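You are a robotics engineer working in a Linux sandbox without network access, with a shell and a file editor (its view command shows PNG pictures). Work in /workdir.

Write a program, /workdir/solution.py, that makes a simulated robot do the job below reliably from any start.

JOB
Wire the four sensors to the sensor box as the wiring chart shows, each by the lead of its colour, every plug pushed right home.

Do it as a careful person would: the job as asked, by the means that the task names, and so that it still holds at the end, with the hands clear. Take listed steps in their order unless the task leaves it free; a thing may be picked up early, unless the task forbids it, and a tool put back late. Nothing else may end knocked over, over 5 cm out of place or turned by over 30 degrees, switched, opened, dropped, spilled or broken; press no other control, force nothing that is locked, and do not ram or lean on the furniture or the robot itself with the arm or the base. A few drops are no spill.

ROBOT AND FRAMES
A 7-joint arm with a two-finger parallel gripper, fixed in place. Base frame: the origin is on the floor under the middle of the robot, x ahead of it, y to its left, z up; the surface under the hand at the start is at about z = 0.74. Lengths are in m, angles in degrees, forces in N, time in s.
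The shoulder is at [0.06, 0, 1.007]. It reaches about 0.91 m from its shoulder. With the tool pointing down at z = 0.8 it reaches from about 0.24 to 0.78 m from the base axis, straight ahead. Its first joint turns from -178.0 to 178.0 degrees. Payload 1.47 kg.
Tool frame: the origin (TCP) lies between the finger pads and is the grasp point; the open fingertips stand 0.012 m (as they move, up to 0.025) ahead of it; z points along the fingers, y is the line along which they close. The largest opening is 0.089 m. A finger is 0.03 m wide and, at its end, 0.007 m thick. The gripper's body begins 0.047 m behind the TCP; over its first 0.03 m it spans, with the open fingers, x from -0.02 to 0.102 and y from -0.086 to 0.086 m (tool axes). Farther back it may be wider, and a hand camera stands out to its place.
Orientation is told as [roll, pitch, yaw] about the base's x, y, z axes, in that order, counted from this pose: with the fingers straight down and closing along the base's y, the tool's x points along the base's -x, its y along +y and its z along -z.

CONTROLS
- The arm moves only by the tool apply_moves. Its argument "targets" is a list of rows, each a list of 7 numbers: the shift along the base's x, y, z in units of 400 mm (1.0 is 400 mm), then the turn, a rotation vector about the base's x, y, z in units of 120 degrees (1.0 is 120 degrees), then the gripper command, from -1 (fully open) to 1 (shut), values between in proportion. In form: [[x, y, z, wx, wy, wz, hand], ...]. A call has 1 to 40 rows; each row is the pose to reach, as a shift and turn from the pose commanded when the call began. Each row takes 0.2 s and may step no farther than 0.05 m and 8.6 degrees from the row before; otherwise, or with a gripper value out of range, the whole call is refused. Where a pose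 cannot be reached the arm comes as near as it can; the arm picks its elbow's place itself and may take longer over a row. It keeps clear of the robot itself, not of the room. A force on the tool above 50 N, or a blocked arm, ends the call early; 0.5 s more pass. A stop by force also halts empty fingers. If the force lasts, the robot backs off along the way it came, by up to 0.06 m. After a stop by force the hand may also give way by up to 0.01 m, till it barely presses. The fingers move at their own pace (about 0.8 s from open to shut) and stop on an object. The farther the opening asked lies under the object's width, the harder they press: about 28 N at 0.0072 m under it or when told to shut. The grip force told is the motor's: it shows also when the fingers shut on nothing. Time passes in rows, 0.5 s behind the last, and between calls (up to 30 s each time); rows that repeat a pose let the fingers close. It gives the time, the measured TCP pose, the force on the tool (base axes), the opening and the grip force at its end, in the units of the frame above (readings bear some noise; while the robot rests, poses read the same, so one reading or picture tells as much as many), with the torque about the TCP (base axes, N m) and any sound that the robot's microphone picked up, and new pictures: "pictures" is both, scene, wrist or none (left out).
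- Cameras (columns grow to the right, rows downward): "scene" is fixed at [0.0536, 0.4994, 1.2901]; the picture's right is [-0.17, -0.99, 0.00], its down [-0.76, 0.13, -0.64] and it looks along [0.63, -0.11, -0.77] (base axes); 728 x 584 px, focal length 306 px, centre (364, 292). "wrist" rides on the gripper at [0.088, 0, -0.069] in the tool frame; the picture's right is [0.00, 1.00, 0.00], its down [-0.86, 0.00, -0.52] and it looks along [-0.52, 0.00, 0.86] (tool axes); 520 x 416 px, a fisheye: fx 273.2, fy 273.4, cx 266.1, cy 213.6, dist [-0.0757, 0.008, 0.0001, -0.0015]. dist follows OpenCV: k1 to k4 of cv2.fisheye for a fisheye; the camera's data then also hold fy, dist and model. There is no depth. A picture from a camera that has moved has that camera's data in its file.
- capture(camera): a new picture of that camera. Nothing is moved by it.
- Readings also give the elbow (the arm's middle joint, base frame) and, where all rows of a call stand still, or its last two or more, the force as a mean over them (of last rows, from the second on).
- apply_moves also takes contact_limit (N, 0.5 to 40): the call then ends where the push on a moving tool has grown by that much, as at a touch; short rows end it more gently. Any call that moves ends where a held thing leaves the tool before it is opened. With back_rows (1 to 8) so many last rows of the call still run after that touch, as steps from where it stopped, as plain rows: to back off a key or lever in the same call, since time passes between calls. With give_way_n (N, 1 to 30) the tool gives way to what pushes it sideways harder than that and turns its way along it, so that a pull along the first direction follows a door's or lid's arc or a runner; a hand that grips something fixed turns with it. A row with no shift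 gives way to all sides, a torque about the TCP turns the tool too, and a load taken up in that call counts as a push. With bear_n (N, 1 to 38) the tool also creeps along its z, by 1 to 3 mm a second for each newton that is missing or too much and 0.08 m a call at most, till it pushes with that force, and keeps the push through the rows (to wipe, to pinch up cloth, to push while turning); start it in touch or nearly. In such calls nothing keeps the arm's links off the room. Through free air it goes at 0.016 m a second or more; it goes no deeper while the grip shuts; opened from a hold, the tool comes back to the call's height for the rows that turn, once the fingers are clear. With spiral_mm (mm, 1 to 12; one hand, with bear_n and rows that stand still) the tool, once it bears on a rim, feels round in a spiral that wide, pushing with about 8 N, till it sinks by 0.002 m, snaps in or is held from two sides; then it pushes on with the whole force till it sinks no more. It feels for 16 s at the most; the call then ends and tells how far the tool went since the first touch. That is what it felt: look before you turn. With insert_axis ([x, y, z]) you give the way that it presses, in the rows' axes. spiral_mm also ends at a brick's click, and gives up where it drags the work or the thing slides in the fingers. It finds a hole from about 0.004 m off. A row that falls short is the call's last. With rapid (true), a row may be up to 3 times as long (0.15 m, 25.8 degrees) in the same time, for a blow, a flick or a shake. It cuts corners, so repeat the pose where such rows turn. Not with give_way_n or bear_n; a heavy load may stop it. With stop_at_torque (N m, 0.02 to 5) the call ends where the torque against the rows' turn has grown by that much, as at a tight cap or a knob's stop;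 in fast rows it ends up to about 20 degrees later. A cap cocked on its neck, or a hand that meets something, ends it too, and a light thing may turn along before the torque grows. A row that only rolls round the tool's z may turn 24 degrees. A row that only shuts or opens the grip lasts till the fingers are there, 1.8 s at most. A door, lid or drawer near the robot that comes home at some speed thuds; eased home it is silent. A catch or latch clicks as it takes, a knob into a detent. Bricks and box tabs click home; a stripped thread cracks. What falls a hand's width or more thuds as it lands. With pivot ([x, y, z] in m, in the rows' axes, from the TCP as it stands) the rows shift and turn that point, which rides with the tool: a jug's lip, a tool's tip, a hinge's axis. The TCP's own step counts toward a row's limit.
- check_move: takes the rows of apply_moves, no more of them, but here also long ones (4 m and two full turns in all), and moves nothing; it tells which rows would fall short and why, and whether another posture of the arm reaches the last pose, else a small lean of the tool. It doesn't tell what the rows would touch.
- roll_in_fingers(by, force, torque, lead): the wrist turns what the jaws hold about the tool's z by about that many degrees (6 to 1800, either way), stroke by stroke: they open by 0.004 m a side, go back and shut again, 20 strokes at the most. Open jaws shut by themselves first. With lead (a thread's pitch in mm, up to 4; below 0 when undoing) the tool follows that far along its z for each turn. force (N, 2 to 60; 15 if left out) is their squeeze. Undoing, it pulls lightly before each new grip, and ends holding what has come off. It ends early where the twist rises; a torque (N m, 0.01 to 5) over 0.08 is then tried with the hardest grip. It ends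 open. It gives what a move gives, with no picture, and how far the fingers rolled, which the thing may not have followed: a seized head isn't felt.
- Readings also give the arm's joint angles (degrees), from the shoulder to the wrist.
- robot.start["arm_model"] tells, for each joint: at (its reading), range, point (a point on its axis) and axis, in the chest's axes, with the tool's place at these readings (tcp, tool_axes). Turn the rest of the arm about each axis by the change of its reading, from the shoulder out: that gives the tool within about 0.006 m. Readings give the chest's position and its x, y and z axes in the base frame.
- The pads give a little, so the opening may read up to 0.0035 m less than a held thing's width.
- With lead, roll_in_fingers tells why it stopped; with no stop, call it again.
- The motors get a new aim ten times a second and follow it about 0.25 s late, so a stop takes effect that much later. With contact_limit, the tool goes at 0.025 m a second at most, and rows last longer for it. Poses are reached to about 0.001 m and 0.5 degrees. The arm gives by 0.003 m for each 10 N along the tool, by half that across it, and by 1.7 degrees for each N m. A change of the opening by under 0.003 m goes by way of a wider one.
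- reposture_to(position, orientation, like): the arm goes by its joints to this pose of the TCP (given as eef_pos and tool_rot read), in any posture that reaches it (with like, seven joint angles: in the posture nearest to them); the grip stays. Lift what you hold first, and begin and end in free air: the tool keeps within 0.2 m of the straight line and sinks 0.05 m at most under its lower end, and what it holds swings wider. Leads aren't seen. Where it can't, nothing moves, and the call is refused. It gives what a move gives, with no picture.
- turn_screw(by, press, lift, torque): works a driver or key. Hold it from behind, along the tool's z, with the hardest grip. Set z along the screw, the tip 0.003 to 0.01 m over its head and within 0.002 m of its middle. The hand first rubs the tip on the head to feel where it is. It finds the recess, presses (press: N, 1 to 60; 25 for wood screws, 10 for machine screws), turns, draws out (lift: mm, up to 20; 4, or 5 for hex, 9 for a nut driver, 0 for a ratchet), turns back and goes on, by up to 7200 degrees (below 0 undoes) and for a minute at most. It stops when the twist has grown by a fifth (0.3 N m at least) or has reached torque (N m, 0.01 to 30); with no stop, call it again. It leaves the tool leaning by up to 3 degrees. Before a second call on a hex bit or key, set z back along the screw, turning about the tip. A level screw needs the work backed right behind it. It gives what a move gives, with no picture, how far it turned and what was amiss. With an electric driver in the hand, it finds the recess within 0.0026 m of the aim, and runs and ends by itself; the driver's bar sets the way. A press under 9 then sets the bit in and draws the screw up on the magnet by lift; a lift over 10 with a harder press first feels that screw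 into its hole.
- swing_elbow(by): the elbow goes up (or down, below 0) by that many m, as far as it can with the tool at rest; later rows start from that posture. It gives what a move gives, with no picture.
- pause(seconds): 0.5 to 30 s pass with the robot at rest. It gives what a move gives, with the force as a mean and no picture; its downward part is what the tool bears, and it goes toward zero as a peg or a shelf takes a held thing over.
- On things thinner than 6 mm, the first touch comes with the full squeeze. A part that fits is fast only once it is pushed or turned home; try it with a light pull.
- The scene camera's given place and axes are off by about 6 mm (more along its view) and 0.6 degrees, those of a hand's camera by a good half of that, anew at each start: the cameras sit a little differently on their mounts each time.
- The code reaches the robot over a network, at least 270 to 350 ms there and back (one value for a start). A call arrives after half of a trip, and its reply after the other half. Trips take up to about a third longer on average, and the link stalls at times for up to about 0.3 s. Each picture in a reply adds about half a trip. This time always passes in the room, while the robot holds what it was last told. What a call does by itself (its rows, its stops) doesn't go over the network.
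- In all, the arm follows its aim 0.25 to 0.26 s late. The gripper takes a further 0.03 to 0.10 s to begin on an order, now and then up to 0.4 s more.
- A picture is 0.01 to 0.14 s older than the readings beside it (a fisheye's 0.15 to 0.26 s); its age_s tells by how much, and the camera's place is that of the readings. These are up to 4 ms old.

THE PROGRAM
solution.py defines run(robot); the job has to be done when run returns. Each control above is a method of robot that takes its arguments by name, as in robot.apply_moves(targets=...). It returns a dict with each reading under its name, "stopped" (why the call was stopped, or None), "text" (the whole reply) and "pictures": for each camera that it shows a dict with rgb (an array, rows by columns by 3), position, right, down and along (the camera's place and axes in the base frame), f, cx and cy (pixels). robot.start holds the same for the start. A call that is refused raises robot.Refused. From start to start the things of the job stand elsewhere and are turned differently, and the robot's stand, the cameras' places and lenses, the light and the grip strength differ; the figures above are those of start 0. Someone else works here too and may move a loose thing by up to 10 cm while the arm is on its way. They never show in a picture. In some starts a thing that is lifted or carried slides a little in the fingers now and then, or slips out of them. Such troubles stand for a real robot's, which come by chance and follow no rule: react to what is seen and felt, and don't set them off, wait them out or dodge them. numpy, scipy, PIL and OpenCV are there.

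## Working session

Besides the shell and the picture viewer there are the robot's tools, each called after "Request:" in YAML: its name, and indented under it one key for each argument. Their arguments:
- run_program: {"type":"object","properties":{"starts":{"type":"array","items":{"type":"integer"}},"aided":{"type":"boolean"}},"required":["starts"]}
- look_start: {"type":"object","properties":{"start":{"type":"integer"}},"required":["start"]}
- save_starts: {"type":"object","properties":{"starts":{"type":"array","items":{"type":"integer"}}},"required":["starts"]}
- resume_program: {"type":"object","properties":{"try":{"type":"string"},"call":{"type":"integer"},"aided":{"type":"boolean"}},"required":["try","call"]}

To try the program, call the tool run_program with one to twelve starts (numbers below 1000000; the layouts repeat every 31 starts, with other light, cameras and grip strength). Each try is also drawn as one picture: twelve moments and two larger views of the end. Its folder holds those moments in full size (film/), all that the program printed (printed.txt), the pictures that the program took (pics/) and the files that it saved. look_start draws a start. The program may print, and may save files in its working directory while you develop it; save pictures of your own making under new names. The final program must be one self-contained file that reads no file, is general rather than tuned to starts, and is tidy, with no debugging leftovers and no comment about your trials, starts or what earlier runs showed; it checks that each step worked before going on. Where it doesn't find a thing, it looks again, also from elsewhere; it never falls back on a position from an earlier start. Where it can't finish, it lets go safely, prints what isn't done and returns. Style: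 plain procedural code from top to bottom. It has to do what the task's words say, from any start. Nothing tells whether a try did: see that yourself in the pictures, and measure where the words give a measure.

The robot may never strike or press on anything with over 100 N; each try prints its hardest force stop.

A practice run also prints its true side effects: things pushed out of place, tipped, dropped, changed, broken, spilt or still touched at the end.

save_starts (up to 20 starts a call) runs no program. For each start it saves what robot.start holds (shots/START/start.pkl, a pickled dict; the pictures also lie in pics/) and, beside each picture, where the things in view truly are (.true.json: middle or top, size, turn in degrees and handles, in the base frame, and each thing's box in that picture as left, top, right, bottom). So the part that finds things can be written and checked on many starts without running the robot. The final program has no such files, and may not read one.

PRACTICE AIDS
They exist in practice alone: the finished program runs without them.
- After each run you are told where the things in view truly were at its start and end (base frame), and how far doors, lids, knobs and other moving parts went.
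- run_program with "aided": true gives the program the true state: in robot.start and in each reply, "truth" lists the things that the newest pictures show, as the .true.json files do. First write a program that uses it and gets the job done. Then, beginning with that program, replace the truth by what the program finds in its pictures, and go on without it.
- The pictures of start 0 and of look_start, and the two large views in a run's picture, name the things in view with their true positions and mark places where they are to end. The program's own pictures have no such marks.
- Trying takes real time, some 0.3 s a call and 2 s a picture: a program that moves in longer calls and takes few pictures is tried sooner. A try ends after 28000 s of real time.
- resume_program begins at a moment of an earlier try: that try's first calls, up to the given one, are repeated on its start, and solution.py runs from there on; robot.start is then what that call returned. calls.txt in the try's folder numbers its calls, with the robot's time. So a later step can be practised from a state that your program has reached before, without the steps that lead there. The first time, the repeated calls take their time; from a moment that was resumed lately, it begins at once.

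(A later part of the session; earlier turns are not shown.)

View /workdir/v/a.png

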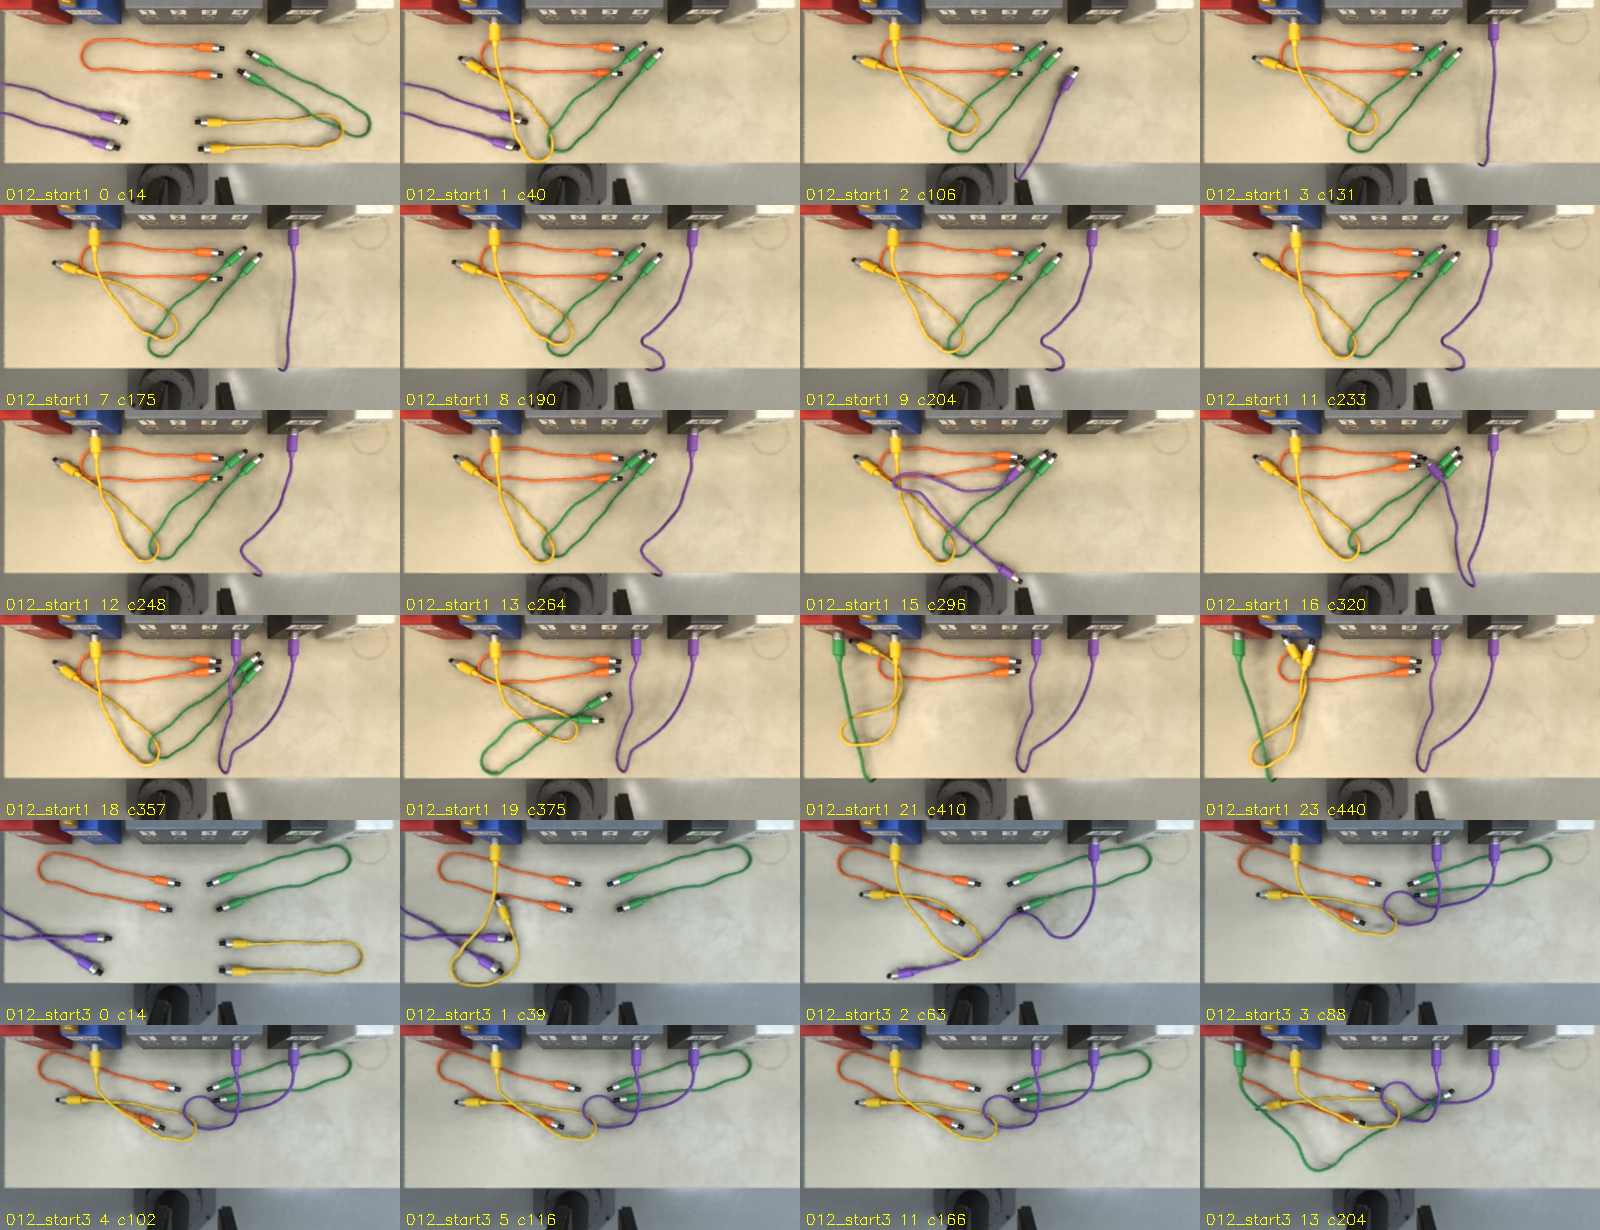

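```bash
cd /workdir && ls && wc -l src/* && cat build.sh && cat src/10_head.py src/20_motion.py src/30_camera.py
```

```text
build.sh
cal0.pkl
cal0.py
col.py
dev.py
devtail.py
kin.py
mot.py
pics
rp.py
runs
shots
sol.py
solution.py
src
start0
t.py
t_row.py
v
  120 src/10_head.py
  100 src/20_motion.py
  155 src/30_camera.py
  178 src/40_row.py
   58 src/45_chart.py
  198 src/50_plugs.py
  226 src/60_plan.py
  205 src/70_act.py
   34 src/90_run.py
 1274 total
#!/bin/bash
cd /workdir; cat src/*.py > sol.py; if [ "$1" = final ]; then cp sol.py solution.py; else cat sol.py devtail.py > solution.py; fi; python3 -c "import solution"
"""Wire four sensors to the sensor box as the wiring chart shows.

The hand camera finds the row of devices, calibrates its own mount on the
sockets and reads the chart. Then each plug is found, gripped from above with
the camera over its nose, measured in the fingers and pushed home.

Row coordinates are (right, into the devices, up), from the point of the bench
under the middle of the box's face.
"""
from types import SimpleNamespace

import cv2
import numpy as np
from scipy import ndimage
from scipy.optimize import least_squares, linear_sum_assignment
from scipy.sparse.csgraph import dijkstra, minimum_spanning_tree
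from scipy.spatial.distance import cdist
from scipy.spatial.transform import Rotation

UP = np.array([0.0, 0.0, 1.0])
BENCH_Z = 0.74

# The hand, in the tool frame.
TOOL_AT_ZERO = np.diag([-1.0, 1.0, -1.0])
CAMERA = np.array([0.088, 0.0, -0.069])
FULL_OPENING = 0.0888
WORK_OPENING = 0.026
CABLE_OPENING = 0.018
FINGER_END = 0.0232
FINGER_HALF_WIDTH = 0.015

# The devices, in row coordinates. Sockets are numbered from left to right.
SOCKET_PLACES = np.array([-0.235, -0.150, -0.063, -0.021, 0.021, 0.063, 0.150, 0.235])
SOCKET_HEIGHT = 0.040
NUMBER_HEIGHT = 0.066
SENSOR_SOCKETS = (0, 1, 6, 7)
SENSOR_COLOURS = ((205, 60, 55), (65, 105, 205), (50, 50, 52), (232, 228, 225))
BOX_SOCKETS = (2, 3, 4, 5)
SOCKET_NAMES = ("DOOR", "FLOW", "BOX 1", "BOX 2", "BOX 3", "BOX 4", "AIR", "TRAY")
DEVICE_BLOCKS = (
    [((-0.088, 0.0, 0.0), (0.088, 0.060, 0.080))]
    + [((s - 0.022, 0.0, 0.0), (s + 0.022, 0.050, 0.078)) for s in SOCKET_PLACES[list(SENSOR_SOCKETS)]]
    + [((-0.245, 0.008, 0.078), (-0.225, 0.042, 0.114)), ((-0.159, -0.005, 0.078), (-0.141, 0.055, 0.107)),
       ((0.136, 0.011, 0.078), (0.164, 0.039, 0.106)), ((0.227, 0.017, 0.078), (0.243, 0.033, 0.118))]
)

# A plug, by the distance back from its tip.
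NOSE_END, COLLAR_END, BODY_END, PLUG_END = 0.010, 0.021, 0.045, 0.054
BODY_MIDDLE = 0.033
SEATED_DEPTH = 0.010
NOSE_RADIUS, BODY_RADIUS = 0.004, 0.0074
CABLE_RADIUS, CABLE_LENGTH = 0.0023, 0.41
LYING_HEIGHT = 0.0076

# The lowest corner of the fingers grips this far behind the tip and under the axis.
GRIP_BACK, GRIP_UNDER = 0.043, 0.006
STAND_OFF = np.array([0.0, -0.05, 0.04])

# Colours as they look where the bench looks like BENCH_RGB, and the hue tolerance in degrees.
BENCH_RGB = np.array([190.0, 180.0, 160.0])
LEADS = {
    "green": ((73, 153, 92), 28),
    "yellow": ((235, 197, 63), 17),
    "purple": ((133, 88, 178), 20),
    "orange": ((237, 117, 57), 15),
}


class GiveUp(Exception):
    """The job cannot be carried on."""


# ---------------------------------------------------------------- geometry

def unit(v):
    return v / np.linalg.norm(v, axis=-1, keepdims=True)


def level(heading):
    """The horizontal unit vector at this heading in degrees."""
    return np.array([np.cos(np.radians(heading)), np.sin(np.radians(heading)), 0.0])


def heading_of(v):
    return float(np.degrees(np.arctan2(v[1], v[0])))


def wrap(angle):
    return (angle + 180.0) % 360.0 - 180.0


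def hand_axes(heading, lean, roll=0.0):
    """Tool axes with the camera's side toward the heading and the fingers leaning that way."""
    turn = Rotation.from_euler("ZXY", [heading, roll, -lean], degrees=True)
    return turn.as_matrix() @ np.diag([1.0, -1.0, -1.0])


def make_row(origin, heading):
    ahead = level(heading)
    return SimpleNamespace(origin=np.asarray(origin, float), heading=heading,
                           axes=np.column_stack([np.cross(ahead, UP), ahead, UP]))


def from_row(row, points):
    return row.origin + np.asarray(points, float) @ row.axes.T


def to_row(row, points):
    return (np.asarray(points, float) - row.origin) @ row.axes


def block_corners(low, high):
    return np.array([[x, y, z] for x in (low[0], high[0]) for y in (low[1], high[1]) for z in (low[2], high[2])])


def block_distance(points, low, high):
    """Signed distance of points from an axis-parallel block."""
    out = np.maximum(np.asarray(low) - points, points - np.asarray(high))
    return np.linalg.norm(np.maximum(out, 0), axis=-1) + np.minimum(out.max(-1), 0)


# ------------------------------------------------------------------ motion

def tool_pose(job):
    """The measured place and axes of the tool."""
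    turn = Rotation.from_euler("xyz", job.reading["tool_rot"], degrees=True)
    return np.array(job.reading["eef_pos"], float), turn.as_matrix() @ TOOL_AT_ZERO


def force_on_tool(job):
    return np.array(job.reading.get("mean force", job.reading["ft_force"]), float)


def send(job, steps, **options):
    """Run rows of (shift, rotation vector in degrees); True unless the robot stopped early."""
    hand = float(np.clip(1 - 2 * job.opening / FULL_OPENING, -1, 1))
    rows = [[*map(float, shift / 0.4), *map(float, turn / 120), hand] for shift, turn in steps]
    job.reading = job.robot.apply_moves(targets=rows, **options)
    job.snapped = job.snapped or "snap" in str(job.reading.get("heard", ""))
    return job.reading["stopped"] is None


def shift(job, by, step=0.03, hold=1, **options):
    """Move the commanded pose straight by this vector."""
    count = int(np.clip(np.ceil(np.linalg.norm(by) / step), 1, 40 - hold))
    shares = [k / count for k in range(1, count + 1)] + [1.0] * hold
    return send(job, [(share * np.asarray(by, float), np.zeros(3)) for share in shares], **options)


def rows_through(job, poses, step, turn_step):
    """Rows from the present pose through these (place, axes) poses."""
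    start, start_axes = tool_pose(job)
    last, last_axes = start, start_axes
    steps = []
    for place, axes in poses:
        turn = Rotation.from_matrix(axes @ last_axes.T).as_rotvec(degrees=True)
        count = int(np.ceil(max(np.linalg.norm(place - last) / step, np.linalg.norm(turn) / turn_step, 1)))
        for share in np.arange(1, count + 1) / count:
            between = Rotation.from_rotvec(turn * share, degrees=True).as_matrix() @ last_axes
            steps.append((last + (place - last) * share - start,
                          Rotation.from_matrix(between @ start_axes.T).as_rotvec(degrees=True)))
        last, last_axes = place, axes
    return steps


def move(job, poses, step=0.04, turn_step=8.0, hold=1, pictures="none", **options):
    """Move through (place, axes) poses; True unless the robot stopped early."""
    while True:
        steps = rows_through(job, poses[:1], step, turn_step)
        taken = 1
        while taken < len(poses) and len(rows_through(job, poses[:taken + 1], step, turn_step)) + hold <= 40:
            taken += 1
            steps = rows_through(job, poses[:taken], step, turn_step)
        if len(steps) + hold > 40:
            steps, taken = steps[:30], 0
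        poses = poses[taken:]
        if not poses:
            return send(job, steps + steps[-1:] * hold, pictures=pictures, **options)
        if not send(job, steps, **options):
            return False


def set_opening(job, opening, rows=3, **options):
    job.opening = opening
    shift(job, np.zeros(3), hold=rows - 1, **options)


def reposture(job, place, axes):
    """Go by the joints to a pose, with the elbow up; False where the robot refuses."""
    bearing = heading_of(place)
    wrist = float(np.clip(wrap(bearing - heading_of(axes[:, 0])), -170, 170))
    angles = Rotation.from_matrix(axes @ TOOL_AT_ZERO.T).as_euler("xyz", degrees=True)
    try:
        job.reading = job.robot.reposture_to(position=[float(x) for x in place],
                                             orientation=[float(x) for x in angles],
                                             like=[bearing, 0.0, 0.0, 125.0, 0.0, 30.0, wrist])
    except job.robot.Refused:
        return False
    return True



def go_by_joints(job, place, axes):
    if not reposture(job, place, axes):
        move(job, [(place, axes)])


def turn_between(first, second, place):
    """The turn from one heading of the hand to another that the wrist can make near this place."""
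    bearing = heading_of(place)
    return wrap(second - bearing) - wrap(first - bearing)


def settle(job, place, axes, within=0.0004):
    """Correct the small error left after a move."""
    move(job, [(place, axes)], hold=2)
    for _ in range(3):
        error = place - tool_pose(job)[0]
        if np.linalg.norm(error) > within:
            shift(job, error, hold=1)

# ---------------------------------------------------------------- pictures

def with_mount(view, mount):
    """The view with its camera shifted and turned on the mount by these six numbers."""
    axes = view.given_axes @ Rotation.from_rotvec(mount[3:]).as_matrix()
    return SimpleNamespace(**{**vars(view), "place": view.given_place + view.given_axes @ mount[:3], "axes": axes})


def latest_view(job):
    """The hand camera's picture in the last reply, with the calibrated camera."""
    picture = job.reading["pictures"]["wrist"]
    place, axes = tool_pose(job)
    u, _, v = np.linalg.svd(np.column_stack([picture["right"], picture["down"], picture["along"]]))
    view = SimpleNamespace(rgb=np.asarray(picture["rgb"]), tool_place=place, tool_axes=axes,
                           opening=job.reading["gripper_width"], given_place=place + axes @ CAMERA, given_axes=u @ v,
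                           focal=np.array([picture["f"], picture.get("fy", picture["f"])]),
                           centre=np.array([picture["cx"], picture["cy"]]), dist=np.array(picture["dist"]))
    return with_mount(view, job.mount)


def capture(job):
    job.reading = {**job.reading, **job.robot.capture(camera="wrist")}
    return latest_view(job)


def camera_pose(place, axes):
    """The tool pose that puts the camera at this place."""
    return np.asarray(place, float) - axes @ CAMERA, axes


def look_from(job, place, axes, via=()):
    """Take a picture with the camera at this place."""
    if not move(job, [*via, camera_pose(place, axes)], hold=3, pictures="wrist"):
        return capture(job)
    return latest_view(job)


def project(view, points):
    """Pixels of points in the fisheye picture; points behind it land far outside."""
    local = (np.asarray(points) - view.place) @ view.axes
    radius = np.hypot(local[..., 0], local[..., 1]) + 1e-12
    angle = np.arctan2(radius, local[..., 2])
    square, k = angle * angle, view.dist
    bent = angle * (1 + square * (k[0] + square * (k[1] + square * (k[2] + square * k[3]))))
    return view.centre + view.focal * local[..., :2] * (np.where(angle < 1.35, bent, 9.0) / radius)[..., None]


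def rays(view, pixels):
    """Unit vectors from the camera through pixels."""
    flat = (np.asarray(pixels, float) - view.centre) / view.focal
    bent = np.linalg.norm(flat, axis=-1, keepdims=True) + 1e-12
    angle, k = bent, view.dist
    for _ in range(8):
        square = angle * angle
        angle = bent / (1 + square * (k[0] + square * (k[1] + square * (k[2] + square * k[3]))))
    return np.concatenate([np.sin(angle) * flat / bent, np.cos(angle)], -1) @ view.axes.T


def at_height(view, pixels, z):
    """Where the rays through pixels meet a horizontal plane."""
    ray = rays(view, pixels)
    return view.place + ray * (z - view.place[2]) / np.minimum(ray[..., 2:], -1e-3)


def sample(image, pixels):
    """Interpolated values of an image at an array of pixels; zero outside."""
    flat = np.asarray(pixels, np.float32).reshape(-1, 2)
    padded = np.pad(flat, ((0, -len(flat) % 1024), (0, 0))).reshape(-1, 1024, 2)
    values = cv2.remap(np.asarray(image, np.float32), padded, None, cv2.INTER_LINEAR)
    return values.reshape(-1, *image.shape[2:])[:len(flat)].reshape(*pixels.shape[:-1], *image.shape[2:])


def plane_points(corner, across, down, columns, rows):
    """A grid of points laid out like a picture."""
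    column, line = np.meshgrid(np.arange(columns), np.arange(rows))
    return np.asarray(corner) + column[..., None] * np.asarray(across) + line[..., None] * np.asarray(down)


def hand_blocks(opening):
    """Blocks in the tool frame that hold the nearly shut gripper and its camera."""
    half, wide = opening / 2, FINGER_HALF_WIDTH
    blocks = [((-0.025, -0.060, -0.100), (0.025, 0.060, -0.047)), ((-0.042, -0.055, -0.200), (0.042, 0.055, -0.100)),
              ((0.025, -0.030, -0.100), (0.102, 0.030, -0.047))]
    for top, end, thickness in ((0.004, FINGER_END, 0.007), (-0.015, 0.004, 0.012), (-0.028, -0.015, 0.024),
                                (-0.047, -0.028, 0.048)):
        blocks += [((-wide, half, top), (wide, half + thickness, end)),
                   ((-wide, -half - thickness, top), (wide, -half, end))]
    return blocks


def outline(view, shapes, grow=0):
    """A mask of the picture's parts covered by convex shapes, each given by points."""
    mask = np.zeros(view.rgb.shape[:2], np.uint8)
    for points in shapes:
        spread = points[:, None] + (points[None] - points[:, None]) * np.linspace(0, 1, 5)[:, None, None, None]
        pixels = project(view, spread.reshape(-1, 3))
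        pixels = pixels[np.abs(pixels - view.centre).max(-1) < 600]
        if len(pixels) > 2:
            cv2.fillConvexPoly(mask, cv2.convexHull(pixels.round().astype(np.int32)), 1)
    return cv2.dilate(mask, np.ones((2 * grow + 1, 2 * grow + 1), np.uint8)) > 0


def clear_of_hand(view):
    """The pixels inside the lens's circle that the hand does not cover."""
    height, width = view.rgb.shape[:2]
    line, column = np.mgrid[:height, :width]
    inside = np.hypot(column - view.centre[0], line - view.centre[1]) < 0.96 * view.focal[0]
    hand = [view.tool_place + block_corners(*block) @ view.tool_axes.T for block in hand_blocks(view.opening)[3:]]
    return inside & (line < 0.88 * height) & ~outline(view, hand, grow=3)


def chroma(relative):
    """Hue in degrees and strength of colours given relative to the bench's colour."""
    red, green, blue = np.moveaxis(relative, -1, 0)
    a, b = (2 * red - green - blue) / np.sqrt(6), (green - blue) / np.sqrt(2)
    return np.degrees(np.arctan2(b, a)), np.hypot(a, b) / (relative.mean(-1) + 0.12)


def add_colours(view, bench_rgb):
    """Give the view its brightness relative to the bench and, for each lead, how much each pixel shows it."""
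    view.relative = view.rgb.astype(np.float32) / np.asarray(bench_rgb, np.float32)
    view.bright = view.relative.mean(-1)
    view.hue, view.strength = chroma(cv2.GaussianBlur(view.relative, (0, 0), 0.6))
    view.shows = {}
    for colour, (rgb, tolerance) in LEADS.items():
        hue, strength = chroma(np.array(rgb) / BENCH_RGB)
        likeness = np.clip((tolerance - np.abs(wrap(view.hue - hue))) / 5 + 0.5, 0, 1)
        view.shows[colour] = (likeness * np.minimum(view.strength / strength, 1.2)).astype(np.float32)
    return view


def middle_colour(view):
    """The commonest colour in the free middle of the picture, which is the bench in an overview."""
    height, width = view.rgb.shape[:2]
    pixels = view.rgb[height // 6:height * 5 // 9, width // 4:width * 3 // 4].reshape(-1, 3)
    return np.median(pixels[pixels.sum(1) >= np.percentile(pixels.sum(1), 40)], axis=0) + 1



def on_bench(row, points):
    """Which points lie over the part of the bench in front of the devices."""
    local = to_row(row, points)
    return (np.abs(local[..., 0] - 0.02) < 0.29) & (np.abs(local[..., 1] + 0.135) < 0.125)


def colour_view(job, view):
    """Add colours to the view, taking the bench in it as the standard."""
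    view.seen = clear_of_hand(view)
    pixels = np.argwhere(view.seen[::4, ::4]) * 4
    pixels = pixels[on_bench(job.row, at_height(view, pixels[:, ::-1], BENCH_Z))]
    if len(pixels) > 300:
        colours = view.rgb[pixels[:, 0], pixels[:, 1]]
        job.bench_rgb = np.median(colours[colours.sum(1) >= np.percentile(colours.sum(1), 40)], axis=0) + 1
    return add_colours(view, job.bench_rgb)
```

```bash
cd /workdir && cat src/50_plugs.py
```

```text
# ------------------------------------------------------------ seeing plugs

def plug_shape(tip, axis, spare=0.0):
    """Points whose hull holds a plug."""
    side = unit(np.cross(axis, UP))
    angles = np.arange(8)[:, None] * np.pi / 4
    ring = (BODY_RADIUS + 0.001 + spare) * (np.cos(angles) * side + np.sin(angles) * np.cross(side, axis))
    return np.concatenate([tip + spare * axis + ring, tip - (PLUG_END + spare) * axis + ring])


def seated_tip(job, socket):
    return job.sockets[socket] + SEATED_DEPTH * job.row.axes[:, 1]


def mark_free(job, view):
    """Note in the view which pixels can show a loose plug."""
    shapes = [from_row(job.row, block_corners(*block)) for block in DEVICE_BLOCKS]
    shapes += [plug_shape(seated_tip(job, socket), job.row.axes[:, 1]) for socket in job.plugged]
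    view.free = view.seen & ~outline(view, shapes)
    return view


def plug_likeness(view, colour, middles, axes):
    """How well plugs with these body middles and axes match the picture, and whether they lie in sight."""
    sides = unit(np.cross(axes, UP))

    def probe(image, alongs, acrosses):
        spots = np.array([(a, b) for a in alongs for b in acrosses]) / 1000
        points = middles[:, None] + spots[:, :1] * axes[:, None] + spots[:, 1:] * sides[:, None]
        return sample(image, project(view, points)).mean(-1)

    shown = np.minimum(view.shows[colour] / 0.7, 1) * view.free
    dark = np.clip((0.62 - view.bright) / 0.3, 0, 1) * (view.strength < 0.25) * view.free
    flanks = np.minimum(probe(shown, (-8, 0, 8), (-14,)), probe(shown, (-8, 0, 8), (14,)))
    score = (0.7 * probe(shown, (-9, -4, 0, 4, 9), (-5, 0, 5)) + 0.3 * probe(dark, (26, 28, 30), (-1.5, 1.5))
             - 0.4 * probe(shown, (17, 20), (-4, 0, 4)) - 0.5 * flanks)
    end_on = np.abs((unit(view.place - middles) * axes).sum(-1)) > 0.8
    return score, (probe(view.free, (-9, 0, 9, 28), (0,)) > 0.7) & ~end_on


def plug_guesses(job, view, colour):
    """Body middles and axes of what looks like a plug lying on the bench."""
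    cell = 0.002
    grid = plane_points(from_row(job.row, [-0.36, 0.03, BODY_RADIUS]), cell * job.row.axes[:, 0],
                        -cell * job.row.axes[:, 1], 350, 180)
    thick = cv2.blur(np.minimum(sample(view.shows[colour] * view.free, project(view, grid)) / 0.7, 1), (5, 5))
    spots = grid[thick > max(0.65, np.sort(thick, axis=None)[-900])]
    if len(spots) == 0:
        return []
    ways = np.array([level(heading) for heading in range(0, 360, 10)])
    middles, axes = np.repeat(spots, len(ways), axis=0), np.tile(ways, (len(spots), 1))
    score, guesses = plug_likeness(view, colour, middles, axes)[0], []
    while score.max() > 0.42 and len(guesses) < 4:
        best = score.argmax()
        guesses.append((middles[best], axes[best]))
        score[np.linalg.norm(middles - middles[best], axis=1) < 0.012] = 0
    return guesses


def likeness_in_views(views, colour, middles, axes):
    """The mean match over the views that have the plugs in sight."""
    scores, in_sight = zip(*(plug_likeness(view, colour, middles, axes) for view in views))
    return (np.sum(np.multiply(scores, in_sight), 0) + 0.1) / (np.sum(in_sight, 0) + 0.2)


def plug_outline(view, tip, axis):
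    """Points on a plug's outline, the outward directions there, and which of them belong to the dark nose."""
    sight = view.place - tip
    side = unit(np.cross(axis, sight))
    top = np.cross(side, axis)
    rim = top if sight @ axis < 0 else -top
    edges = [(tip - back * axis + sign * BODY_RADIUS * side, sign * side, False)
             for back in np.linspace(COLLAR_END + 0.003, BODY_END - 0.003, 6) for sign in (-1, 1)]
    edges += [(tip - COLLAR_END * axis + BODY_RADIUS * (np.cos(a) * top + np.sin(a) * side), axis, False)
              for a in (-0.6, -0.3, 0, 0.3, 0.6)]
    edges += [(tip - back * axis + sign * NOSE_RADIUS * side, sign * side, True)
              for back in (0.002, 0.0035, 0.005, 0.0065) for sign in (-1, 1)]
    edges += [(tip + NOSE_RADIUS * (np.cos(a) * rim + np.sin(a) * side), axis, True) for a in (-0.4, 0, 0.4)]
    return tuple(np.array(part) for part in zip(*edges))


def find_edges(view, colour, tip, axis, reach):
    """Pixels where the picture has the outline's edges, their normals, and which were found."""
    points, outward, of_nose = plug_outline(view, tip, axis)
    pixels = project(view, points)
    normals = project(view, points + 0.001 * outward) - pixels
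    reach = max(reach * 1000 * np.linalg.norm(normals, axis=1).max(), 1.5)
    offsets, normals = np.arange(-reach - 1.25, reach + 1.3, 0.25), unit(normals + 1e-9)
    lines = pixels[:, None] + offsets[:, None] * normals[:, None]
    profile = np.where(of_nose[:, None], -sample(np.minimum(view.bright, 0.8), lines), sample(view.shows[colour], lines))
    fall = ndimage.gaussian_filter1d(profile[:, :-8] - profile[:, 8:], 1.5, axis=1, mode="nearest")
    peak, each = fall[:, 1:-1].argmax(1) + 1, np.arange(len(fall))
    before, at, after = fall[each, peak - 1], fall[each, peak], fall[each, peak + 1]
    between = np.clip(0.5 * (after - before) / np.maximum(2 * at - before - after, 1e-6), -1, 1)
    found = (at > 0.12) & (at >= np.maximum(before, after)) & (sample(view.free, lines).min(1) > 0.5)
    return pixels + (offsets[peak + 4] + 0.25 * between)[:, None] * normals, normals, found


def fit_plug(views, colour, tip, axis, firmness=1):
    """The plug whose outline fits the views best; firmness holds it to the given height and slope."""
    first = np.array([*(tip - BODY_MIDDLE * axis), np.radians(heading_of(axis)), np.arcsin(axis[2])])

    def unpack(x):
        way = np.cos(x[4]) * level(np.degrees(x[3])) + np.sin(x[4]) * UP
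        return x[:3] + BODY_MIDDLE * way, way

    def errors(x):
        misses = [(((project(view, plug_outline(view, *unpack(x))[0]) - pixels) * normals).sum(1))[found]
                  for view, (pixels, normals, found) in zip(views, edges)]
        return np.concatenate([*misses, (x - first) * [30, 30, 150 * firmness, 1, 4 * firmness]])

    x = first
    for reach in (0.004, 0.002, 0.0015):
        edges = [find_edges(view, colour, *unpack(x), reach) for view in views]
        x = least_squares(errors, x, loss="soft_l1", f_scale=0.4, x_scale=[0.001, 0.001, 0.001, 0.03, 0.03],
                          max_nfev=8).x
    tip, axis = unpack(x)
    score = likeness_in_views(views, colour, x[None, :3], axis[None])[0]
    visible = sum(sample(view.free, project(view, plug_outline(view, tip, axis)[0])).sum() for view in views)
    agreement = np.exp(-(errors(x)[:-5] / 0.9) ** 2).sum() / max(visible, 20)
    return SimpleNamespace(colour=colour, tip=tip, axis=axis, middle=x[:3], score=(score + agreement) / 2)


def plug_distance(first, second):
    """How near the axes of two plugs' bodies come, seen from above."""
    along = np.linspace(-0.012, 0.012, 5)[:, None]
    return cdist((first.middle + along * first.axis)[:, :2], (second.middle + along * second.axis)[:, :2]).min()


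def find_plugs(job, views, colour):
    """The loose plugs of a lead that the views show."""
    height, slide, turn, slope = (values.reshape(-1, 1) for values in np.meshgrid(
        np.arange(0, 0.04, 0.0025), (-0.003, 0, 0.003), (0, -15, 15, 165, 180, 195), (0, -0.25, 0.25, -0.55, 0.55, -0.95)))
    starts = []
    for view in views:
        for middle, axis in plug_guesses(job, view, colour):
            middles = middle + height * (view.place - middle) / (view.place - middle)[2] + slide * axis
            axes = unit(np.cos(np.radians(turn)) * axis + np.sin(np.radians(turn)) * np.cross(UP, axis) + slope * UP)
            scores = likeness_in_views(views, colour, middles, axes)
            for best in {np.argmax(scores - 0.1 * np.abs(axes[:, 2])), np.argmax(scores - np.abs(axes[:, 2]))}:
                starts.append((scores[best], middles[best], axes[best]))
    fitted, plugs = [], []
    for score, middle, axis in sorted(starts, key=lambda start: -start[0]):
        if score > 0.42 and all(np.linalg.norm(middle - plug.middle) > 0.006 or axis @ plug.axis < 0.96
                                for plug in fitted):
            fitted.append(fit_plug(views, colour, middle + BODY_MIDDLE * axis, axis))
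    for plug in sorted(fitted, key=lambda plug: -plug.score):
        if plug.score > 0.5 and all(plug_distance(plug, other) > 0.009 for other in plugs):
            plugs.append(plug)
    return plugs[:2 - list(job.plugged.values()).count(colour)]


def find_cable(job, views, colour, plugs):
    """Points in space at which the views agree that they show this lead, apart from its plugs."""
    heights, found = np.arange(0.002, 0.066, 0.002), [np.zeros((0, 3))]
    for view in views:
        pixels = np.argwhere(view.shows[colour] * view.free > 0.4)[:, ::-1]
        local = to_row(job.row, at_height(view, pixels, job.row.origin[2]))
        pixels = pixels[(np.abs(local[:, 0] + 0.03) < 0.38) & (np.abs(local[:, 1] + 0.17) < 0.21)]
        if len(pixels) == 0:
            continue
        points = at_height(view, pixels[:, None], job.row.origin[2] + heights[:, None])
        support = sum(sample(np.where(other.free, np.minimum(other.shows[colour], 0.7), 0.25), project(other, points))
                      for other in views if other is not view) - 3 * heights
        found.append(points[np.arange(len(points)), support.argmax(1)][support.max(1) > 0.62])
    points = np.concatenate(found)
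    _, first, counts = np.unique(np.round(points / 0.003), axis=0, return_index=True, return_counts=True)
    points = points[first[counts > 1]]
    for plug in plugs:
        if plug.colour == colour:
            back = np.clip((plug.tip - points) @ plug.axis, 0, BODY_END)
            points = points[np.linalg.norm((points - plug.tip + back[:, None] * plug.axis)[:, :2], axis=1) > 0.011]
    return points[(cdist(points, points) < 0.007).sum(1) > 2]


def is_seated(job, views, socket):
    """Whether the views show the lead's plug in this socket, with no gap."""
    colour, ahead = job.plugged[socket], job.row.axes[:, 1]
    views = [SimpleNamespace(**{**vars(view), "free": view.seen}) for view in views]
    plug = fit_plug(views, colour, seated_tip(job, socket), ahead, firmness=10)
    offset = (plug.tip - seated_tip(job, socket)) @ job.row.axes
    job.seat[socket] = (round(offset[1] * 1000, 1), round(plug.score, 2))
    return plug.score > 0.35 and offset[1] > -0.003


def look_over_bench(job):
    """Three pictures of the bench, and the loose plugs and the cables in them."""
    job.opening = WORK_OPENING
    go_by_joints(job, *camera_pose(from_row(job.row, (-0.13, -0.19, 0.30)), hand_axes(job.row.heading, 20)))
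    views = [look_at_row(job, place, 0, lean)
             for place, lean in (((-0.13, -0.19, 0.30), 20), ((0.0, -0.08, 0.32), 8), ((0.13, -0.19, 0.30), 20))]
    job.plugged = {socket: colour for socket, colour in job.plugged.items() if is_seated(job, views, socket)}
    views = [mark_free(job, view) for view in views]
    plugs = [plug for colour in LEADS for plug in find_plugs(job, views, colour)]
    return SimpleNamespace(views=views, plugs=plugs,
                           cables={colour: find_cable(job, views, colour, plugs) for colour in LEADS})
```

```bash
cd /workdir && cat src/60_plan.py
```

```text
# ---------------------------------------------------------- choosing grips

def plug_skin(tip, axis):
    """Points on a plug's surface."""
    side = unit(np.cross(axis, UP))
    angles = np.arange(5)[:, None] * np.pi / 4
    ring = np.cos(angles) * side + np.sin(angles) * np.cross(side, axis)
    return np.concatenate([tip - back * axis + ring * (BODY_RADIUS if NOSE_END < back < BODY_END else NOSE_RADIUS)
                           for back in np.arange(0, PLUG_END, 0.004)])


def fixed_points(job):
    """Points on the devices and on the plugs that sit in them."""
    parts = [plug_skin(seated_tip(job, socket), job.row.axes[:, 1]) for socket in job.plugged]
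    for low, high in DEVICE_BLOCKS:
        spans = [np.linspace(a, b, int((b - a) / 0.005) + 2) for a, b in zip(low, high)]
        points = np.stack(np.meshgrid(*spans), -1).reshape(-1, 3)
        parts.append(from_row(job.row, points[block_distance(points, low, high) > -1e-6]))
    return np.concatenate(parts)


def clearances(points, place, axes, opening):
    """How far each point is from the hand at this pose."""
    local = (points - place) @ axes
    return np.min([block_distance(local, *block) for block in hand_blocks(opening)], axis=0)


def crowding(points, place, axes, opening):
    """How much of these loose things the fingers would land on or shut on."""
    local = (points - place) @ axes
    between = ((-FINGER_HALF_WIDTH, -opening / 2, -0.047), (FINGER_HALF_WIDTH, opening / 2, FINGER_END))
    gaps = np.minimum(clearances(points, place, axes, opening), block_distance(local, *between))
    return float(np.clip(1 - gaps / 0.002, 0, 1).sum())


def lies_flat(job, plug):
    return plug.middle[2] - job.row.origin[2] < LYING_HEIGHT + 0.0018 and abs(plug.axis[2]) < 0.16


def grip_pose(plug, lean, turn):
    """The tool's pose for gripping a plug's body, with the camera over its nose."""
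    pitch = np.degrees(np.arcsin(plug.axis[2]))
    axes = hand_axes(heading_of(plug.axis) + turn, lean + pitch)
    along, up = lean_axes(lean)
    middle = [-FINGER_HALF_WIDTH, 0, FINGER_END] + GRIP_UNDER * up + (GRIP_BACK - BODY_MIDDLE) * along
    return plug.middle - axes @ middle, axes


def lean_axes(lean):
    """A level plug's axis and the upward direction, in the frame of a hand that leans so much."""
    sin, cos = np.sin(np.radians(lean)), np.cos(np.radians(lean))
    return np.array([cos, 0, sin]), np.array([sin, 0, -cos])


def levelled(job, plug):
    """The plug, set exactly on the bench if it lies about flat."""
    if not lies_flat(job, plug):
        return plug
    middle, axis = np.array([*plug.middle[:2], job.row.origin[2] + LYING_HEIGHT]), level(heading_of(plug.axis))
    return SimpleNamespace(**{**vars(plug), "middle": middle, "axis": axis, "tip": middle + BODY_MIDDLE * axis})


def loose_points(scene, plug):
    """Points on the cables and the loose plugs, without this plug."""
    parts = [plug_skin(other.tip, other.axis) for other in scene.plugs if other is not plug]
    for colour, points in scene.cables.items():
        if plug is not None and colour == plug.colour:
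            back = np.clip((plug.tip - points) @ plug.axis, 0, PLUG_END + 0.015)
            points = points[np.linalg.norm(points - plug.tip + back[:, None] * plug.axis, axis=1) > 0.016]
        parts.append(points)
    return np.concatenate(parts)


def plan_grip(job, scene, plug):
    """The cheapest way to grip a plug, or None where the hand has no room."""
    fixed, loose = fixed_points(job), loose_points(scene, plug)
    fixed = fixed[np.linalg.norm(fixed - plug.middle, axis=1) < 0.2]
    loose = loose[np.linalg.norm(loose - plug.middle, axis=1) < 0.1]
    grips = []
    for lean in (20, 30):
        for turn in (0, -12, 12):
            opening = WORK_OPENING + 0.003 * bool(turn)
            place, axes = grip_pose(levelled(job, plug), lean, turn)
            room = clearances(fixed, place, axes, opening).min(initial=1)
            if room > 0.003 and abs(wrap(heading_of(axes[:, 0]) - heading_of(place))) < 169:
                cost = 0.5 * crowding(loose, place, axes, opening) + abs(turn) / 8 + (lean - 20) / 10
                grips.append(SimpleNamespace(colour=plug.colour, plug=plug, lean=lean, turn=turn, opening=opening, cost=cost))
    return min(grips, key=lambda grip: grip.cost, default=None)


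def socket_for(job, scene, plug):
    """The socket for this plug, such that the lead does not cross itself."""
    left, right = sorted(job.wiring[plug.colour])
    if left in job.plugged or right in job.plugged:
        return right if left in job.plugged else left
    others = [other for other in scene.plugs if other.colour == plug.colour and other is not plug]
    partner = others[0].middle if others else job.sockets[left]
    return right if np.cross(plug.axis, partner - plug.middle)[2] > 0 else left


def tether(job, colour):
    """Where the cable leaves the lead's plug that is in, or None."""
    for socket, plugged in job.plugged.items():
        if plugged == colour:
            return seated_tip(job, socket) - PLUG_END * job.row.axes[:, 1]
    return None


def along_cable(points, start):
    """For each point of a cable the length of cable between it and the start."""
    gaps = cdist(*[np.vstack([start, points])] * 2)
    links = np.maximum(np.where(gaps < 0.010, gaps, 0), minimum_spanning_tree(gaps).toarray())
    return dijkstra(links, directed=False, indices=0)[1:]


def plan_cable_grip(job, scene, colour):
    """Where to take a lead by its cable, as near as may be to a loose plug; None where nowhere."""
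    points, anchor = scene.cables[colour], tether(job, colour)
    if len(points) < 10:
        return None
    ends = [plug.tip - PLUG_END * plug.axis for plug in scene.plugs if plug.colour == colour]
    if ends:
        from_plug = np.min([along_cable(points, end) for end in ends], axis=0)
    elif anchor is not None:
        from_plug = np.maximum(CABLE_LENGTH - along_cable(points, anchor), 0)
    else:
        from_plug = along_cable(points, points[np.linalg.norm(points - points.mean(0), axis=1).argmax()])
    fixed, grips = fixed_points(job), []
    loose = np.concatenate([plug_skin(plug.tip, plug.axis) for plug in scene.plugs]
                           + [cable for other, cable in scene.cables.items() if other != colour])
    for index in np.argsort(from_plug)[::3]:
        section = np.linalg.norm(points - points[index], axis=1) < 0.016
        if section.sum() < 7 or np.ptp(from_plug[section]) < 0.02:
            continue
        middle = points[section].mean(0)
        _, spread, ways = np.linalg.svd(points[section] - middle, full_matrices=False)
        way = -ways[0] * np.sign((points[section] - middle) @ ways[0] @ from_plug[section])
        local = to_row(job.row, middle)
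        if spread[1] > 0.35 * spread[0] or abs(way[2]) > 0.45 or (anchor is not None and from_plug[index] > 0.27):
            continue
        near = np.concatenate([loose, points[np.linalg.norm(np.cross(points - middle, way), axis=1) > 0.007]])
        near = near[np.linalg.norm(near - middle, axis=1) < 0.08]
        for sign in (1, -1):
            axes = hand_axes(heading_of(sign * way), 0)
            place = middle + (FINGER_END + max(0.0005 - local[2], -0.007)) * UP
            if (abs(wrap(heading_of(sign * way) - heading_of(place))) < 169
                    and clearances(fixed[np.linalg.norm(fixed - middle, axis=1) < 0.2], place, axes,
                                   CABLE_OPENING).min(initial=1) > 0.004):
                tried = sum(np.linalg.norm(middle - spot) < 0.02 for spot in job.missed)
                cost = (0.5 * crowding(near, place, axes, CABLE_OPENING) + 40 * abs(from_plug[index] - 0.03)
                        + (sign < 0) + 10 * tried)
                grips.append(SimpleNamespace(colour=colour, plug=None, middle=middle, place=place, axes=axes, sign=sign,
                                             from_plug=from_plug[index], cost=cost))
    return min(grips, key=lambda grip: grip.cost, default=None)


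def free_place(job, scene, colour, reach, slack, heading, flipped=False):
    """Where to put down a lead, held this far behind its plug's middle, so that the plug lies clear.

    Gives the place for the part that is held and the plug's heading.
    """
    others = np.concatenate([points for other, points in scene.cables.items() if other != colour]
                            + [plug_skin(plug.tip, plug.axis)[::5] for plug in scene.plugs if plug.colour != colour]
                            + [seated_tip(job, socket)[None] - BODY_END * job.row.axes[:, 1] for socket in job.plugged]
                            + [np.reshape(job.laid, (-1, 3)), job.row.origin[None]])
    others, anchor = to_row(job.row, others), tether(job, colour)
    goal = np.mean([SOCKET_PLACES[socket] for socket in job.wiring[colour] if socket not in job.plugged])
    spots = plane_points([-0.24, -0.085, 0], [0.01, 0, 0], [0, -0.01, 0], 52, 11).reshape(-1, 3)
    best_score, best = -np.inf, None
    for turn in (0, 30, -30, 60, -60, 90, -90):
        way = level(90 + turn)
        held = spots - reach * way
        room = np.min([cdist((spots + k * way)[:, :2], others[:, :2]) - 0.6 * others[:, 2] for k in (-0.012, 0.012)],
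                      axis=(0, 2))
        score = np.minimum(room, 0.035) - 0.02 * np.abs(spots[:, 0] - goal)
        score -= (abs(turn) + abs(wrap(job.row.heading + turn - heading))) / 20000
        score -= np.maximum(block_distance(held, (-0.26, -0.2, -1), (0.27, -0.06, 1)), 0)
        if anchor is not None:
            score -= np.maximum(np.linalg.norm(from_row(job.row, held) - anchor, axis=1) + 0.06 - slack, 0)
        else:
            score -= np.maximum(block_distance(spots - 0.23 * way, (-0.31, -0.22, -1), (0.32, 0, 1)), 0)
        if score.max() > best_score and not (flipped and abs(turn) < 60):
            best_score, best = score.max(), (spots[score.argmax()], held[score.argmax()], turn)
    job.laid.append(from_row(job.row, best[0]))
    return from_row(job.row, best[1]), job.row.heading + best[2]


def lead_points(scene, colour):
    """Points along a lead's cable and its loose plugs."""
    backs = np.arange(0.002, PLUG_END, 0.003)[:, None]
    return np.concatenate([scene.cables[colour]]
                          + [plug.tip - backs * plug.axis for plug in scene.plugs if plug.colour == colour])


def lies_on(upper, lower):
    """By how much the first lead is above the second where they meet."""
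    above, below = np.nonzero(cdist(upper[:, :2], lower[:, :2]) < 0.008)
    return np.clip(upper[above, 2] - lower[below, 2], -0.005, 0.005).sum() / (len(above) + 10)


def choose_grip(job, scene):
    """The next grip, on a plug or else on a cable.

    A half-done lead comes first, then those that could be pushed over the bench's edge. A lead
    waits while a loose one lies on it, which would be lifted with it.
    """
    ranked = []
    for colour in LEADS:
        done, points = list(job.plugged.values()).count(colour), lead_points(scene, colour)
        if done == 2 or len(points) == 0:
            continue
        rank = 1.5 * job.setbacks[colour]
        rank -= 12 if done else 10 * np.clip((-0.08 - to_row(job.row, points)[:, 1].mean()) / 0.08, 0, 1)
        rank += 30 * any(lies_on(lead_points(scene, other), points) > 0.0008
                         for other in LEADS if other != colour and other not in job.plugged.values())
        grips = [grip for plug in scene.plugs if plug.colour == colour
                 for grip in [plan_grip(job, scene, plug)] if grip is not None and grip.cost < 6]
        for grip in grips:
            grip.socket = socket_for(job, scene, grip.plug)
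            ranked.append((rank + 0.5 * grip.cost + 3 * (grip.socket in BOX_SOCKETS and not done), grip))
        cable = None if grips else plan_cable_grip(job, scene, colour)
        if cable is not None:
            ranked.append((rank + 8 + 0.3 * cable.cost, cable))
    return min(ranked, key=lambda entry: entry[0], default=(0, None))[1]
```

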